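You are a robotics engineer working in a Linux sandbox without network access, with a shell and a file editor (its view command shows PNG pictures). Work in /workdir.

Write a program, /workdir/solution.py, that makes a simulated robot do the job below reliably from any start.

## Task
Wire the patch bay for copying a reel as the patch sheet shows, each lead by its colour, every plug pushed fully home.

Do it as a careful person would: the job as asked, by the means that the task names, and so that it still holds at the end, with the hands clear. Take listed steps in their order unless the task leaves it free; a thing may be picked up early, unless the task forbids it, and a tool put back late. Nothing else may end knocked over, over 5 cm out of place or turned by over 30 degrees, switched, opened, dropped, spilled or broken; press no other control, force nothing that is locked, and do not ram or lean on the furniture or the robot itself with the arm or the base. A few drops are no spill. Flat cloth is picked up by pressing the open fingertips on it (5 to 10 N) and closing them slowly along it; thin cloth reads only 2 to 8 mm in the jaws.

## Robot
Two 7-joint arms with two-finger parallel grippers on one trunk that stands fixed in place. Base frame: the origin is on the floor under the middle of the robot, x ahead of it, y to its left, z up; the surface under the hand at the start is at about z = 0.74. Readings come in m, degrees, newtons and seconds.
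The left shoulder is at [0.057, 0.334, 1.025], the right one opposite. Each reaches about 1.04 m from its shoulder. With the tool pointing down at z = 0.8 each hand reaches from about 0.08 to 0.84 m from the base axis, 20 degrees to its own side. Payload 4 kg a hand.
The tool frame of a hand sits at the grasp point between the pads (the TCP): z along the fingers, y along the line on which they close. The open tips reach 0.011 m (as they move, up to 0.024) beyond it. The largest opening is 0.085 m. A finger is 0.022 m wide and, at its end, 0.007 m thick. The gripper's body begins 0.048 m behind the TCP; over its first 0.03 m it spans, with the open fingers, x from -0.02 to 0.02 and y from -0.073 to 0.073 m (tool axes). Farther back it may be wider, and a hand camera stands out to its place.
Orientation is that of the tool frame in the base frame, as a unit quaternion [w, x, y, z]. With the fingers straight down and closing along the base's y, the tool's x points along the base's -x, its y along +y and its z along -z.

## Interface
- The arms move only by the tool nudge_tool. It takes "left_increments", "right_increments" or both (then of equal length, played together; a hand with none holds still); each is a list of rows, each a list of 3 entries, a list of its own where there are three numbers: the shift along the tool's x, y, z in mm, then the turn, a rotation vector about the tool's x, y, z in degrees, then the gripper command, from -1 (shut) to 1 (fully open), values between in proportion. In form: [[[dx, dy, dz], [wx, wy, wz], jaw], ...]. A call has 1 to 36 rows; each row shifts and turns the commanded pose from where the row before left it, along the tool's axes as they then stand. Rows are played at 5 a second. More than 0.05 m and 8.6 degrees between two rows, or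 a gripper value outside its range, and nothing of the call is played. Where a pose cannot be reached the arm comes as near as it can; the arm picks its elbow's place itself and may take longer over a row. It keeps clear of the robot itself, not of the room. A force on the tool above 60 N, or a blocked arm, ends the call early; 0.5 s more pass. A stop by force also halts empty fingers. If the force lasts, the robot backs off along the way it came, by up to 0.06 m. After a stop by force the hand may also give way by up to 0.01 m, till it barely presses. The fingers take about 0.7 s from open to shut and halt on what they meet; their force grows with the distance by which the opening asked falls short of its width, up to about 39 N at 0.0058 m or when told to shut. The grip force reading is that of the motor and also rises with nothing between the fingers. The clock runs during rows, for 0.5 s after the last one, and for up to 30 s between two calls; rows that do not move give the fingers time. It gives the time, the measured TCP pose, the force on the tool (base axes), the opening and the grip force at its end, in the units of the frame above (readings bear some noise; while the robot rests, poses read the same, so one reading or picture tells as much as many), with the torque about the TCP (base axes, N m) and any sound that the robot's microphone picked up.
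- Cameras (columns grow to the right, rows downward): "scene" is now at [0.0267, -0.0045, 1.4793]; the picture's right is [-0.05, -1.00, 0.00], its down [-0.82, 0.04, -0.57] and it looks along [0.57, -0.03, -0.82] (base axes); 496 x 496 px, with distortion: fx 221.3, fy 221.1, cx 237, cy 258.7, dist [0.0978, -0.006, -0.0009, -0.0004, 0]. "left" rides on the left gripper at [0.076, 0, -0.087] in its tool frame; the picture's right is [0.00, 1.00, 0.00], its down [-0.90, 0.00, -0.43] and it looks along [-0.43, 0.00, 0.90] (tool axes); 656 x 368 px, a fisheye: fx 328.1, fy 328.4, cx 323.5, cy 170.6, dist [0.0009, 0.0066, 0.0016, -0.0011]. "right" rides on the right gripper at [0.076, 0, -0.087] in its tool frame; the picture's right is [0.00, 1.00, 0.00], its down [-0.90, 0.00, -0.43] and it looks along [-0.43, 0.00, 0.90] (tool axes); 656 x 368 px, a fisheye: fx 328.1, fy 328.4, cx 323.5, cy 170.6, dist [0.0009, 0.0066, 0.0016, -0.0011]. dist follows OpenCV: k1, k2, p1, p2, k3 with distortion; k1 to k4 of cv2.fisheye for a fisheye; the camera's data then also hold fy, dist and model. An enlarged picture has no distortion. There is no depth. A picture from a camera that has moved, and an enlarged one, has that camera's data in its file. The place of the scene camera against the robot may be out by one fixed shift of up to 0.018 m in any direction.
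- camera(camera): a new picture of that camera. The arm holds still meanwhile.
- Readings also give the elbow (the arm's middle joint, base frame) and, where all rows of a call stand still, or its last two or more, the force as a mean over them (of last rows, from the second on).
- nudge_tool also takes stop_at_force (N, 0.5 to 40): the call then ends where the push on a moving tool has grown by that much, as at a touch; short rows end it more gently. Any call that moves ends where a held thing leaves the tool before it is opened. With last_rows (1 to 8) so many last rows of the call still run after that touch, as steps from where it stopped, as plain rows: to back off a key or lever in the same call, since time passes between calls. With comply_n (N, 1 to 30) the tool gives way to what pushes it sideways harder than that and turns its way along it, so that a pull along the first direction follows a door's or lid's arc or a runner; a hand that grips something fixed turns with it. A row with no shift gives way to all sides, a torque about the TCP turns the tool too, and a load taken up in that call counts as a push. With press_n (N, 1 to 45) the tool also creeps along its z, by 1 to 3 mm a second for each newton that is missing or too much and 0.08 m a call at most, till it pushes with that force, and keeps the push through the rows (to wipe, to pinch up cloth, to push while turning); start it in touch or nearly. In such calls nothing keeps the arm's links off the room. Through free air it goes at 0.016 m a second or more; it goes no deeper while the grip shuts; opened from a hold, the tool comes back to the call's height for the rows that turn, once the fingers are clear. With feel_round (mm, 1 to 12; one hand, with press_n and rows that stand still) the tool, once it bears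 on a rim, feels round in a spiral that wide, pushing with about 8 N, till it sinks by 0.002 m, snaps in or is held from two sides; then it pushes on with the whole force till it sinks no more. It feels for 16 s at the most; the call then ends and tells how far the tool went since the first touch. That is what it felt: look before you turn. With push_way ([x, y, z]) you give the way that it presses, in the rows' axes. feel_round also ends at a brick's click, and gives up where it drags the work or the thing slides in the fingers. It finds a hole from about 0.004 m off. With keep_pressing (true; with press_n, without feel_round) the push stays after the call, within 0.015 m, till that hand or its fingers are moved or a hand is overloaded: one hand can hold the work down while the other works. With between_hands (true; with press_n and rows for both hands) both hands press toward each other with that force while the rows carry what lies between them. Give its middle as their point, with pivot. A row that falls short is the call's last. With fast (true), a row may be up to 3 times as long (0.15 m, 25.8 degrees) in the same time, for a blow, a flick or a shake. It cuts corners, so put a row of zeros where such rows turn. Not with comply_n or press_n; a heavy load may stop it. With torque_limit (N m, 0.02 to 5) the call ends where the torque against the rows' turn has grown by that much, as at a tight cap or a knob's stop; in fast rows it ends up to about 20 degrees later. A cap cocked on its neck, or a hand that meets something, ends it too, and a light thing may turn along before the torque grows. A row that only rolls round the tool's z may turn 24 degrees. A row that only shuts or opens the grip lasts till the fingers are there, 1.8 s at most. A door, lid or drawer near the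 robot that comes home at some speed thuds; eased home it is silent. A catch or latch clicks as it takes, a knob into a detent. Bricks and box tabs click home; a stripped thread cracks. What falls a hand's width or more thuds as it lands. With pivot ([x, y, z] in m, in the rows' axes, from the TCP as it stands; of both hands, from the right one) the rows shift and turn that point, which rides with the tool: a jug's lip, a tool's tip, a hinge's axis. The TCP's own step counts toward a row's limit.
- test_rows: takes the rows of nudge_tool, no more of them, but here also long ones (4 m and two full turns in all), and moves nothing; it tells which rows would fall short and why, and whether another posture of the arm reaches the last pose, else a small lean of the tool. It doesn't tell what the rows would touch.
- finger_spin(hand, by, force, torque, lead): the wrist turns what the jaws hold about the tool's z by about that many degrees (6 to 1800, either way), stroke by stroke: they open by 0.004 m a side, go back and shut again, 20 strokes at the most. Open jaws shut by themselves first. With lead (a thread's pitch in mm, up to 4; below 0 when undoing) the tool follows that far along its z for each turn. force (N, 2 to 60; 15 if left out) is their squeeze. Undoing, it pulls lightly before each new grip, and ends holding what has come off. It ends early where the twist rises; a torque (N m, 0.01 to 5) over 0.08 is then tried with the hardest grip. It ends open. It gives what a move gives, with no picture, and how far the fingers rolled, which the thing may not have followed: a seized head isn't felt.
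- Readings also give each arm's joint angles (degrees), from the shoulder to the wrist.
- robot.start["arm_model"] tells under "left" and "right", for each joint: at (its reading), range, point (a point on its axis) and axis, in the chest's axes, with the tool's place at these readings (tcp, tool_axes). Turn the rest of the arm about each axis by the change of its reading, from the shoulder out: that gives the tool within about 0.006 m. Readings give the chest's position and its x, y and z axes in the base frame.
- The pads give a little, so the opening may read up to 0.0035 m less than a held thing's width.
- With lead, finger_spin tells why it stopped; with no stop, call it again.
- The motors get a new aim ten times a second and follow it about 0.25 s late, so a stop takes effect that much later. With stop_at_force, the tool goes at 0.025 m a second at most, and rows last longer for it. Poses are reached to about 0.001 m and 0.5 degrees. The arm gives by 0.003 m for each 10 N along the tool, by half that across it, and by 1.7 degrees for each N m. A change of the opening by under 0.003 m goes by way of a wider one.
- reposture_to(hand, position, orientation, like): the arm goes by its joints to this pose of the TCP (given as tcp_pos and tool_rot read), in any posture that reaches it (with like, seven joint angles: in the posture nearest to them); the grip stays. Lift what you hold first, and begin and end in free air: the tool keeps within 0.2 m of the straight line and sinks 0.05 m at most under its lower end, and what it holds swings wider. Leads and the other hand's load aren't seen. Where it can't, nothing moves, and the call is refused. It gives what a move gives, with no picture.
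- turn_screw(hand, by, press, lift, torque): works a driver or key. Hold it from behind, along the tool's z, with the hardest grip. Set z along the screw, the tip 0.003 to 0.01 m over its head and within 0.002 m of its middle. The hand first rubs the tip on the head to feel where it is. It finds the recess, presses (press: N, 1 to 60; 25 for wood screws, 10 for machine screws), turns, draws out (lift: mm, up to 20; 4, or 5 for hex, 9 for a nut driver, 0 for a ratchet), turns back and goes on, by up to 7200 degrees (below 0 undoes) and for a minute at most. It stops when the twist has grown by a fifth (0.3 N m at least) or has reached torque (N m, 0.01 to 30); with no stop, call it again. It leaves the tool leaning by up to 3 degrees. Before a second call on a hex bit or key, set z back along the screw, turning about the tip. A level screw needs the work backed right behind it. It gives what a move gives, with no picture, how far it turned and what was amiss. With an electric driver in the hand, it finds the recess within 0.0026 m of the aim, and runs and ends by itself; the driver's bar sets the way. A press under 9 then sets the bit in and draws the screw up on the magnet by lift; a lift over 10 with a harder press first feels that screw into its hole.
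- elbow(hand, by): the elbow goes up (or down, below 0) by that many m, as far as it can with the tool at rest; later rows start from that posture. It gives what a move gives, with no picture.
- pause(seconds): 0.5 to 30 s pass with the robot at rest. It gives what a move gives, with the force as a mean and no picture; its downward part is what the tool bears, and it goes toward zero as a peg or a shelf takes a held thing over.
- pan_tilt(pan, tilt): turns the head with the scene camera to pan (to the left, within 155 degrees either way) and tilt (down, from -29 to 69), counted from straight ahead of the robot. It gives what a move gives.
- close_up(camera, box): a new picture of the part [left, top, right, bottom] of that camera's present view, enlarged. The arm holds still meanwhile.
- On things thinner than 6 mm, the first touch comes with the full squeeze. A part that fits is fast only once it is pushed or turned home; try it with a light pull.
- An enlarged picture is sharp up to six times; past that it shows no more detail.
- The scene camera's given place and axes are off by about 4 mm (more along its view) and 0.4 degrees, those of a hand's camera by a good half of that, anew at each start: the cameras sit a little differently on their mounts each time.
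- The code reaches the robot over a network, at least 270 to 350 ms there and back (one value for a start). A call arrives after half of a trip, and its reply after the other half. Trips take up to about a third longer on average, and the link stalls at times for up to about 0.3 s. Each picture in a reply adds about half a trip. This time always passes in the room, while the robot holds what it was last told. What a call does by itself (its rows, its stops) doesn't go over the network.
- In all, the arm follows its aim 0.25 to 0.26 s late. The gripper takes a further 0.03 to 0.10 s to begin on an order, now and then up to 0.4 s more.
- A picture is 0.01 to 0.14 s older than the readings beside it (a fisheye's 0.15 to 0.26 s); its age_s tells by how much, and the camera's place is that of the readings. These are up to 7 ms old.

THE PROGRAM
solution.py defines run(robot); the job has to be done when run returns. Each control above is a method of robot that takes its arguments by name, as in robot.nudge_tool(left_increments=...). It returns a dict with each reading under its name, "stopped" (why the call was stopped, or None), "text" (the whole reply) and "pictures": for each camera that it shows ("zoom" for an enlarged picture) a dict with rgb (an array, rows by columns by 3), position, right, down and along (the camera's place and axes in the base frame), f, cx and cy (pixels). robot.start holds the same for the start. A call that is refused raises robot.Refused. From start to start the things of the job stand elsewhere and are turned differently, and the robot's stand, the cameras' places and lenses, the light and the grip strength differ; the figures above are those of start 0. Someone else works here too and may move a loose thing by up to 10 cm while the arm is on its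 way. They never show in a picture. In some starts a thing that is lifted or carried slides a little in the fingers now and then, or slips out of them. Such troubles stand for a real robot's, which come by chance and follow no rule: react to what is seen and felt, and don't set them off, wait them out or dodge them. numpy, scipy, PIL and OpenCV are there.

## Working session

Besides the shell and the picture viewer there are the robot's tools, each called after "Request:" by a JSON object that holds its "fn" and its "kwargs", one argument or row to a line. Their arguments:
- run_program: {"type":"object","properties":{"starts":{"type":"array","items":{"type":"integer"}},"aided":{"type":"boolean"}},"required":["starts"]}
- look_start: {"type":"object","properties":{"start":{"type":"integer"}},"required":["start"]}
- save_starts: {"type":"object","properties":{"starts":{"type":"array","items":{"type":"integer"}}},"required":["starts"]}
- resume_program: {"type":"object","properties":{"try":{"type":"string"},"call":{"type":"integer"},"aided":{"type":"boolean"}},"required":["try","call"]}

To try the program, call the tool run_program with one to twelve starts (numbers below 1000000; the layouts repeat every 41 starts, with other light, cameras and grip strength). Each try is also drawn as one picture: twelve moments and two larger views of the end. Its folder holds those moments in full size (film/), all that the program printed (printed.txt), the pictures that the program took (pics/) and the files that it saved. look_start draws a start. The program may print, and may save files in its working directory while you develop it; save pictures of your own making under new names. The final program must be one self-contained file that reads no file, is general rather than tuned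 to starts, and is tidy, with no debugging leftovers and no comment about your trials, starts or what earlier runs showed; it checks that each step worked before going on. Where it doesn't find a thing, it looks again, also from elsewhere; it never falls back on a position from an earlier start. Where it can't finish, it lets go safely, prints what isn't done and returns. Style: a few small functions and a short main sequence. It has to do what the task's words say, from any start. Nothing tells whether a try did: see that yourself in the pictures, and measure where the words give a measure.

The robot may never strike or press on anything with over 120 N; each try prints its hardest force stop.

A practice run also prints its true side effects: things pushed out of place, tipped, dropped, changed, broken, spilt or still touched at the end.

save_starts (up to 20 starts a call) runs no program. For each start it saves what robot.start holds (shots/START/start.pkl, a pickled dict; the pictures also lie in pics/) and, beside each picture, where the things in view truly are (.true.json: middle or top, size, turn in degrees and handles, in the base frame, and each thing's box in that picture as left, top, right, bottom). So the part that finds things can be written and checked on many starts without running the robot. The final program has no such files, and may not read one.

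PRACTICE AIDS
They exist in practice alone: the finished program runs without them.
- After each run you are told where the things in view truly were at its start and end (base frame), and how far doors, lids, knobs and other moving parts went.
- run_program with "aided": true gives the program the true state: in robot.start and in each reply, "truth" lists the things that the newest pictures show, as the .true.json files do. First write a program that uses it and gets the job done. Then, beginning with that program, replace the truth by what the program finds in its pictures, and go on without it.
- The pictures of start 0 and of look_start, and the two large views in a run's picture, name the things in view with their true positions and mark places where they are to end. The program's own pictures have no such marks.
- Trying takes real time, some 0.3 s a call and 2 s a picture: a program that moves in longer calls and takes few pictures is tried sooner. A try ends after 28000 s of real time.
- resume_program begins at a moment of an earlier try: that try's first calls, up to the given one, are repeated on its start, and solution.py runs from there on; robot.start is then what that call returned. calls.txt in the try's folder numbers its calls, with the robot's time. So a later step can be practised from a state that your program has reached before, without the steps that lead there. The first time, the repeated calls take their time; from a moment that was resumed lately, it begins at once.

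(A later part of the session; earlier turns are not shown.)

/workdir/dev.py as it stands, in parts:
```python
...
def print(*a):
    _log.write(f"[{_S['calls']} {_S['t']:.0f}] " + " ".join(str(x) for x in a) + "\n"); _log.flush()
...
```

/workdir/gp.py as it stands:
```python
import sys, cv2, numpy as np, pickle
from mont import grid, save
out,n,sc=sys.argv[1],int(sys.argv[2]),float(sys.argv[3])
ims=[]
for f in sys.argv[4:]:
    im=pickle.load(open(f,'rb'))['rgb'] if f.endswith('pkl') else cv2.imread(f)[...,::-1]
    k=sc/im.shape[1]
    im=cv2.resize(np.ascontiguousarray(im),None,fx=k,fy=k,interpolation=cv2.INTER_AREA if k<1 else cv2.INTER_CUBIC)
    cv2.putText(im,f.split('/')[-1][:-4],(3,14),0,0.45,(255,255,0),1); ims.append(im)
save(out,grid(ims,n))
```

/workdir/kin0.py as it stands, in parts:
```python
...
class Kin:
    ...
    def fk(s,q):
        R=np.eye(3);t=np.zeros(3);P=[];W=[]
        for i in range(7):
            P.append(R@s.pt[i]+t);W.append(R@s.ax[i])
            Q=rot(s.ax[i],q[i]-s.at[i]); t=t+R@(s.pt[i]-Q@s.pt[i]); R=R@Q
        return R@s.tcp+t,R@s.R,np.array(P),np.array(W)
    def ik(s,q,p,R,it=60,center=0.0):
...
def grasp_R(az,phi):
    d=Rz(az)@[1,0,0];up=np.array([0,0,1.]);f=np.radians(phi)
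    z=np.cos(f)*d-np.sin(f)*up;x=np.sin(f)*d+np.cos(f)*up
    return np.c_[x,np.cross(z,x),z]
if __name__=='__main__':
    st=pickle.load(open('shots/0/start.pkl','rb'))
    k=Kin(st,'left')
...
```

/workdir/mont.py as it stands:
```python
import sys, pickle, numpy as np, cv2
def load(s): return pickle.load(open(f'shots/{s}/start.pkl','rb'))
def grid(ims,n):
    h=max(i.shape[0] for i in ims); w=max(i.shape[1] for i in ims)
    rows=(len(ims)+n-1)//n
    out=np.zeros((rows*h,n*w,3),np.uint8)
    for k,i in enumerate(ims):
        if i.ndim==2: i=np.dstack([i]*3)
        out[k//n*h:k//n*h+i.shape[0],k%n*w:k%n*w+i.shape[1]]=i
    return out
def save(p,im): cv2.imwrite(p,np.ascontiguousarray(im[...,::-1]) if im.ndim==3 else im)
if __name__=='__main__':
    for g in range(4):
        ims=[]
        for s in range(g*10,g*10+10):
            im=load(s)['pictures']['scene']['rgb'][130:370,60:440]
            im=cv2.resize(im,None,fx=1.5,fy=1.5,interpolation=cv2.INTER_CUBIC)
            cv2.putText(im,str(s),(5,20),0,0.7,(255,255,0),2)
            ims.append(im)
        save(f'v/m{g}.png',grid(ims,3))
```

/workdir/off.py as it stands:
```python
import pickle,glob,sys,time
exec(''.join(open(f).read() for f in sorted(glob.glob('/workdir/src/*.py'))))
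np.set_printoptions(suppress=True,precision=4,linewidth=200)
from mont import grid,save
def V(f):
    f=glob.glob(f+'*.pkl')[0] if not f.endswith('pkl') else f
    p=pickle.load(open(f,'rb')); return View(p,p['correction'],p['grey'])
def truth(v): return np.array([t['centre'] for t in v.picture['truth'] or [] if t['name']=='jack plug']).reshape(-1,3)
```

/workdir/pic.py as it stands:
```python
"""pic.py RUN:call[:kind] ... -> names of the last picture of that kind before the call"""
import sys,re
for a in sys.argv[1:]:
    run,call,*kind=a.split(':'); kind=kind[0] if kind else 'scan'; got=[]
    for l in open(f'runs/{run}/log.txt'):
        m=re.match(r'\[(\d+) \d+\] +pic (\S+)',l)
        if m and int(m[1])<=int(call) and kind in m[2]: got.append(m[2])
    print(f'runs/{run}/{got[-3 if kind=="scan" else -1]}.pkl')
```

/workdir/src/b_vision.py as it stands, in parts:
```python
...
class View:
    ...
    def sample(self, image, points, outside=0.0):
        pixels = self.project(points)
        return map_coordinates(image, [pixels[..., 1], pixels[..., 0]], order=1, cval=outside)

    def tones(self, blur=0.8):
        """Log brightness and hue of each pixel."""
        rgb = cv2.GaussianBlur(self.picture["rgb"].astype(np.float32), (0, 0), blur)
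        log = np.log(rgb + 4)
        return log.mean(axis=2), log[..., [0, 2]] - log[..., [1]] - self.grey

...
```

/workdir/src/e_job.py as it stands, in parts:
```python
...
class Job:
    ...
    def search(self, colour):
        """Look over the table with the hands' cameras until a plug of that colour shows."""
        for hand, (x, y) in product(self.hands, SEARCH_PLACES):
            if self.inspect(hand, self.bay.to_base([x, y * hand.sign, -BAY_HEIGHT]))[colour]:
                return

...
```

View /workdir/v/a.png

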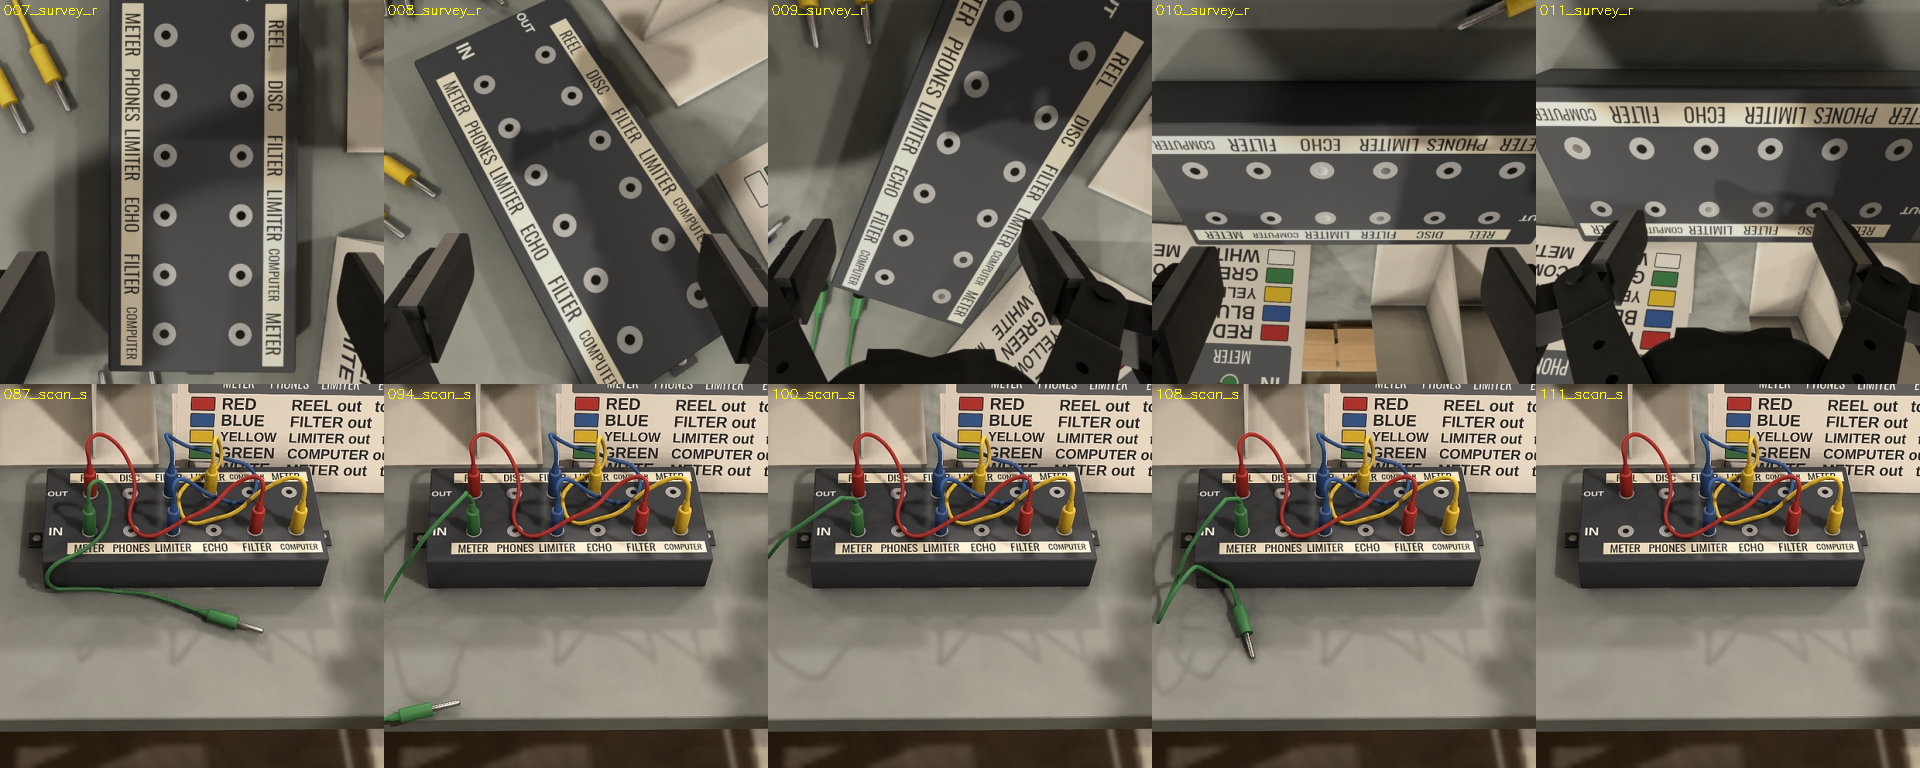

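```bash
cd /workdir && python gp.py v/a.png 4 480 $(python pic.py 021_start14:456:inspect 021_start14:471:inspect 021_start27:216:inspect 021_start12:440 021_start19:275:inspect 021_start4:165:inspect 021_start33:150:inspect 021_start8:500:inspect); grep -A12 "^\[451 " runs/021_start14/log.txt | grep -v pic | cut -c1-420;  grep -A12 "^\[209 .*advance" runs/021_start27/log.txt | grep -v pic | cut -c1-420
```

```text
[451 727] > advance [red]
[451 727] > inspect [left, [0.6344 0.3755 0.7462]]
[455 734] < inspect {red: [P([0.635  0.3762 0.7462] h-107 d-0 s0.91 e[0, 0, -1]), P([0.6557 0.3675 0.7462] h-106 d-0 s0.89 e[0, 0, -2])], white: [P([0.7219 0.3215 0.7462] h-69 d-0 s0.83 e[1, -1, -4])]} cpu 1.7
[455 734] > inspect [left, [0.6558 0.367  0.7462]]
[459 740] < inspect {red: [P([0.6351 0.3764 0.7462] h-107 d-0 s0.91 e[1, 0, -1]), P([0.6558 0.3676 0.7462] h-105 d-0 s0.89 e[0, 0, -2])], white: [P([0.7221 0.322  0.7462] h-69 d-0 s0.94 e[1, 0, -4])]} cpu 1.3
[459 740] ! advance no red plug can be found that a hand can grip
[459 740] Not done: no red plug can be found that a hand can grip
[459 740] > scan []
[209 359] > advance [yellow]
[209 359] > inspect [left, [0.5366 0.007  0.7475]]
[213 368] < inspect {yellow: [P([0.5588 0.0031 0.7475] h-93 d-0 s0.99 e[-1, -1, 0]), P([0.5366 0.0063 0.7475] h-82 d-0 s0.97 e[0, -1, 0])]} cpu 1.3
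[213 368] > inspect [right, [0.5366 0.007  0.7475]]
[219 382] < inspect {} cpu 1.1
[219 382] > inspect [left, [0.5597 0.0046 0.7475]]
[225 397] < inspect {yellow: [P([0.5588 0.0033 0.7475] h-93 d-0 s0.98 e[-1, -1, 0]), P([0.5367 0.0064 0.7475] h-82 d-0 s0.95 e[0, -1, 0])]} cpu 1.4
```

View /workdir/v/a.png

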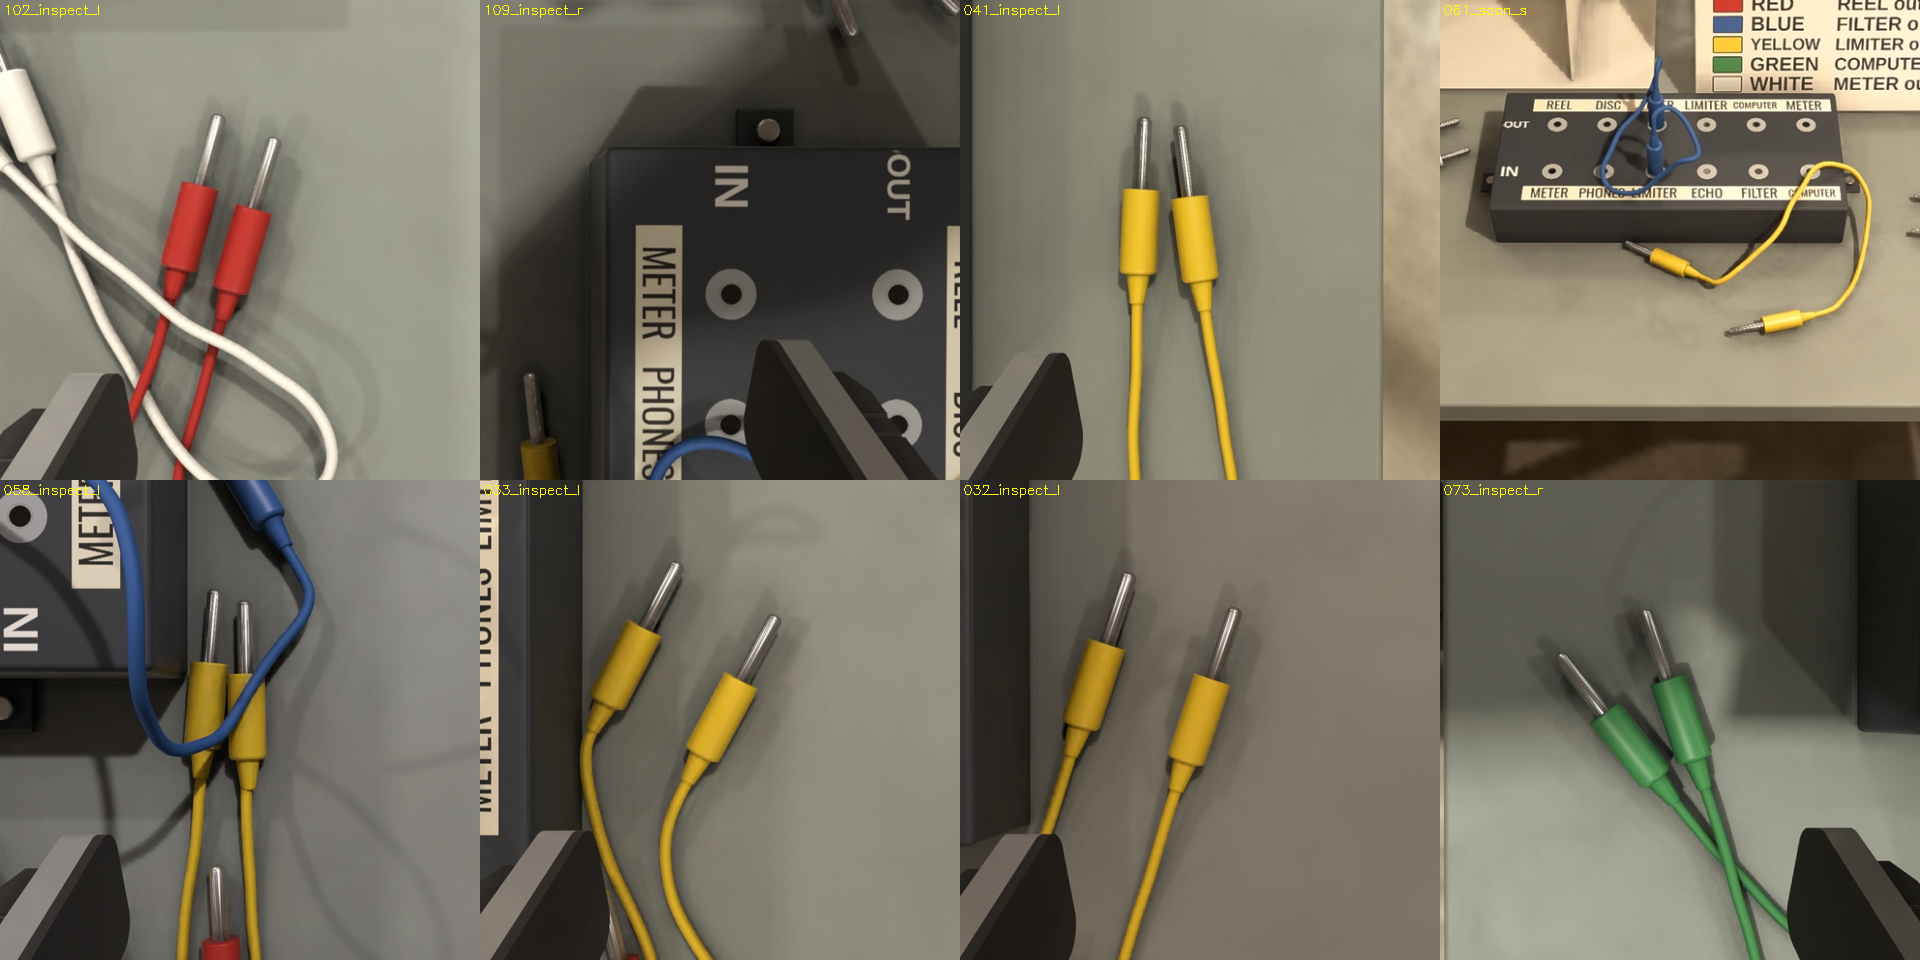

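```bash
cd /workdir && python gp.py v/a.png 6 320 $(ls runs/021_start1/*insert_l.pkl | sed -n 3,8p) $(ls runs/021_start38/*insert_l.pkl | tail -4) $(ls runs/021_start10/*insert_r.pkl | head -2); show(){ awk -v a=$2 -v b=$3 '{n=substr($1,2)+0} n>=a&&n<=b' runs/$1/log.txt | grep -v "pic " | cut -c1-130 | head -${4:-30}; }; show 021_start12 366 385 20; show 021_start1 274 296 24
```

```text
[367 682] peck (0.0054, 0.0, 0.0) -7.0 [0.2, -0.9, 5.1]
[369 686]   push 27.9 [-0.1, 0.1, 3.6] 
[370 686]   push 27.8 [-0.6, 1.8, 7.8] 
[371 688]   push 27.7 [-3.7, 1.9, 13.0] 
[372 689]   push 27.5 [-2.1, 2.0, 15.9] 
[373 690]   push 27.4 [-2.3, 2.2, 19.8] 
[374 691]   push 27.4 [-4.3, 3.8, 24.3] 
[375 692]   push 27.4 [-5.3, 3.2, 29.8] 
[375 692] home 27.4 [-5.3, 3.2, 29.8] 
[377 695]   grip left 0.021 0.0208 0.1 ([ 0.6569 -0.1081  0.8165] h180 d121) [0.6, 0.5, -0.3] [ 32  61 -30  64  65  52  98]
[381 700]   grip left 0.0 0.0 23.2 ([ 0.6614 -0.1079  0.8319] h-180 d120) [0.1, 0.5, -0.2] [ 31  61 -31  62  63  54 100]
[382 701]   grip left 0.026 0.0258 0.1 ([ 0.6614 -0.1079  0.8318] h-180 d120) [0.5, -0.1, 0.2] [ 31  61 -31  62  63  54 100]
[382 701] ! insert the left hand has no clean grip on the plug
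[382 701] ! plug_in the left hand has no clean grip on the plug
[383 702]   grip left 0.026 0.0258 0.0 ([ 0.6614 -0.1079  0.8318] h-180 d120) [-0.5, -0.8, 0.4] [ 31  61 -31  62  63  54 100]
[384 704] ! advance the left hand has no clean grip on the plug
[384 704] Not done: the left hand has no clean grip on the plug
[384 704] > scan []
[276 528] peck (0.0, 0.0, 0.0) -10.1 [2.5, 0.8, 2.8]
[278 531]   push 40.9 [-0.6, 3.3, 10.8] 
[279 532]   push 36.6 [-0.3, 2.1, 9.1] 
[280 534]   push 35.1 [-3.0, 3.3, 14.5] 
[281 535]   push 34.6 [-3.2, 3.4, 19.4] 
[282 536]   push 34.5 [-3.8, 4.1, 23.3] 
[283 537]   push 34.3 [-4.6, 4.7, 28.6] 
[283 537] home 34.3 [-4.6, 4.7, 28.6] 
[285 540]   grip left 0.021 0.0206 0.1 ([ 0.611  -0.0092  0.8242] h170 d122) [-0.4, 0.2, 0.1] [ 26  47 -20  94  72  30  92]
[289 545]   grip left 0.0 0.0148 36.8 ([ 0.6122 -0.0094  0.8288] h170 d120) [-0.5, 0.3, 0.6] [ 24  47 -23  92  68  32  98]
[291 548]   push 39.2 [-2.0, 0.3, 7.0] 
[292 549]   push 39.2 [-4.2, 2.1, 12.8] 
[293 550]   push 38.3 [-3.7, 2.4, 16.6] 
[294 551]   push 38.2 [-3.7, 3.8, 20.3] 
[295 552]   push 38.0 [-5.3, 3.4, 26.5] 
[296 553]   push 37.8 [-5.4, 3.0, 29.8] 
[296 553] home 37.8 [-5.4, 3.0, 29.8] 
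```

View /workdir/v/a.png

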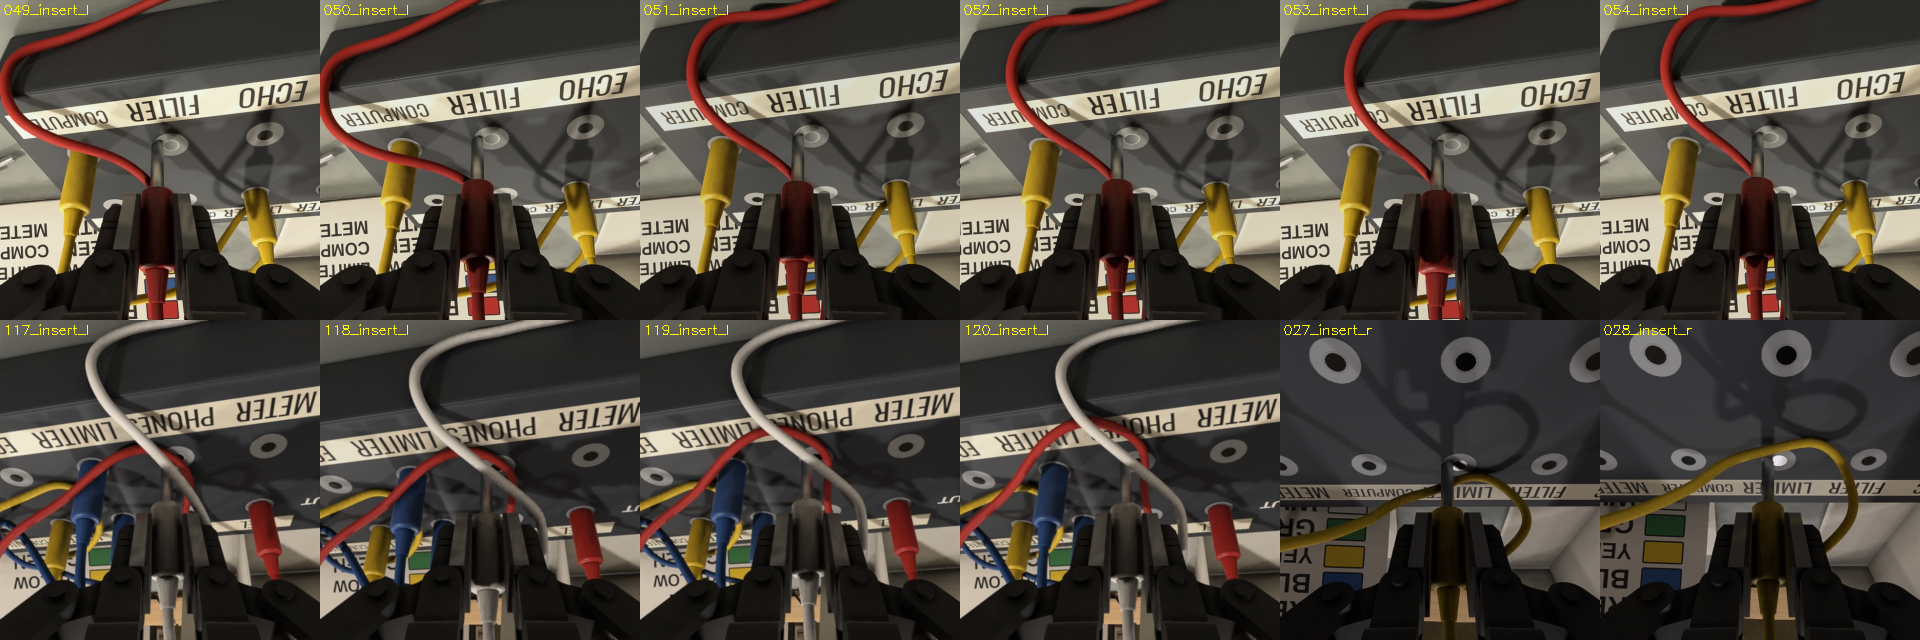

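```bash
cd /workdir && cat > t8.py <<'E'
from kin0 import *
st=pickle.load(open('shots/0/start.pkl','rb')); k=Kin(st,'left')
def track(q,poses):
    for p,h,d in poses: q,e=k.ik(q,np.array(p),grasp_R(h,d),center=0.5,it=40)
    return q,e
for bx in (0.555,0.705):
  for y in (0.177,0.06,-0.06,-0.26):
    out=[]
    for h in (-25,0,25):
        q=np.radians([-30,35,-50,90,20,70,60]); a=np.r_[bx-0.17,0.1,0.9,-65,100]; b=np.r_[bx-0.03-0.016,y,0.81,h,10]
        q,e=track(q,[(x[:3],x[3],x[4]) for x in np.linspace(a,b,8)])
        out.append(f"{e*1000:.0f} {np.round(np.degrees(q)).astype(int).tolist()} el{np.round(k.fk(q)[2][3],2).tolist()}")
    print(bx,y,' | '.join(out).replace(', ',','))
E
python t8.py
cat > t9.py <<'E'
from off import *
import re
ims=[]
for run in sorted(glob.glob('runs/01[78]_start*')):
    last=''
    for l in open(run+'/log.txt'):
        m=re.search(r'pic (\S+_(take|regrip)_[lr])',l)
        if m and re.search(r'grip \w+ 0.0 0.00?0?[0-4]? ',last):
            v=V(run+'/'+m.group(1)+'.pkl'); pos,ax=v.picture['frames']['left' if m.group(1)[-1]=='l' else 'right']
            zs,ys=np.arange(-0.02,0.03,0.0002),np.arange(-0.02,0.02,0.0002)
            P=pos+0.011*ax[:,0]+zs[::-1,None,None]*ax[:,2]+ys[:,None]*ax[:,1]
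            im=v.sample(v.tones()[0],P); im=np.clip((im-2.5)*100,0,255).astype(np.uint8); im=np.dstack([im]*3); im[::10,100]=(255,0,255); ims.append(im)
        last=l
save('v/a.png',grid(ims,8))
E
python t9.py
```

```text
0.555 0.177 0 [-34,103,-41,145,37,-95,76] el[0.4,0.57,0.93] | 0 [66,82,20,142,-49,-88,-46] el[0.24,-0.05,1.08] | 0 [86,77,35,123,-89,-44,-15] el[0.09,-0.08,1.12]
0.555 0.06 0 [44,78,6,139,-18,-114,-16] el[0.36,0.05,1.12] | 0 [79,73,22,127,-62,-68,-26] el[0.14,-0.07,1.14] | 0 [111,104,77,105,-22,28,-90] el[-0.08,-0.05,0.92]
0.555 -0.06 0 [71,72,18,126,-34,-83,-24] el[0.2,-0.05,1.15] | 0 [116,106,78,109,-62,6,-48] el[-0.11,-0.04,0.9] | 0 [105,96,71,81,2,47,-108] el[-0.04,-0.08,0.98]
0.555 -0.26 0 [103,88,59,93,-55,-25,-30] el[-0.03,-0.08,1.03] | 0 [104,98,75,65,4,38,-104] el[-0.03,-0.08,0.96] | 74 [75,102,76,2,2,102,-103] el[0.18,-0.06,0.93]
0.705 0.177 0 [-19,76,-28,123,26,-80,33] el[0.44,0.47,1.13] | 0 [35,70,10,122,-29,-86,-14] el[0.39,0.11,1.17] | 0 [76,84,52,106,-85,-28,-8] el[0.17,-0.07,1.06]
0.705 0.06 0 [13,71,-14,118,5,-87,14] el[0.45,0.25,1.17] | 0 [61,72,25,111,-47,-62,-17] el[0.26,-0.02,1.15] | 0 [90,106,84,89,-27,25,-82] el[0.07,-0.07,0.9]
0.705 -0.06 0 [43,69,5,107,-15,-75,-4] el[0.35,0.07,1.18] | 0 [87,88,58,94,-73,-23,-14] el[0.09,-0.09,1.04] | 0 [86,100,78,64,-3,45,-101] el[0.1,-0.08,0.95]
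0.705 -0.26 0 [78,83,45,77,-45,-33,-17] el[0.16,-0.08,1.07] | 0 [85,101,84,47,-5,36,-96] el[0.11,-0.08,0.93] | 224 [60,97,116,2,-36,98,-110] el[0.28,-0.02,0.97]
```

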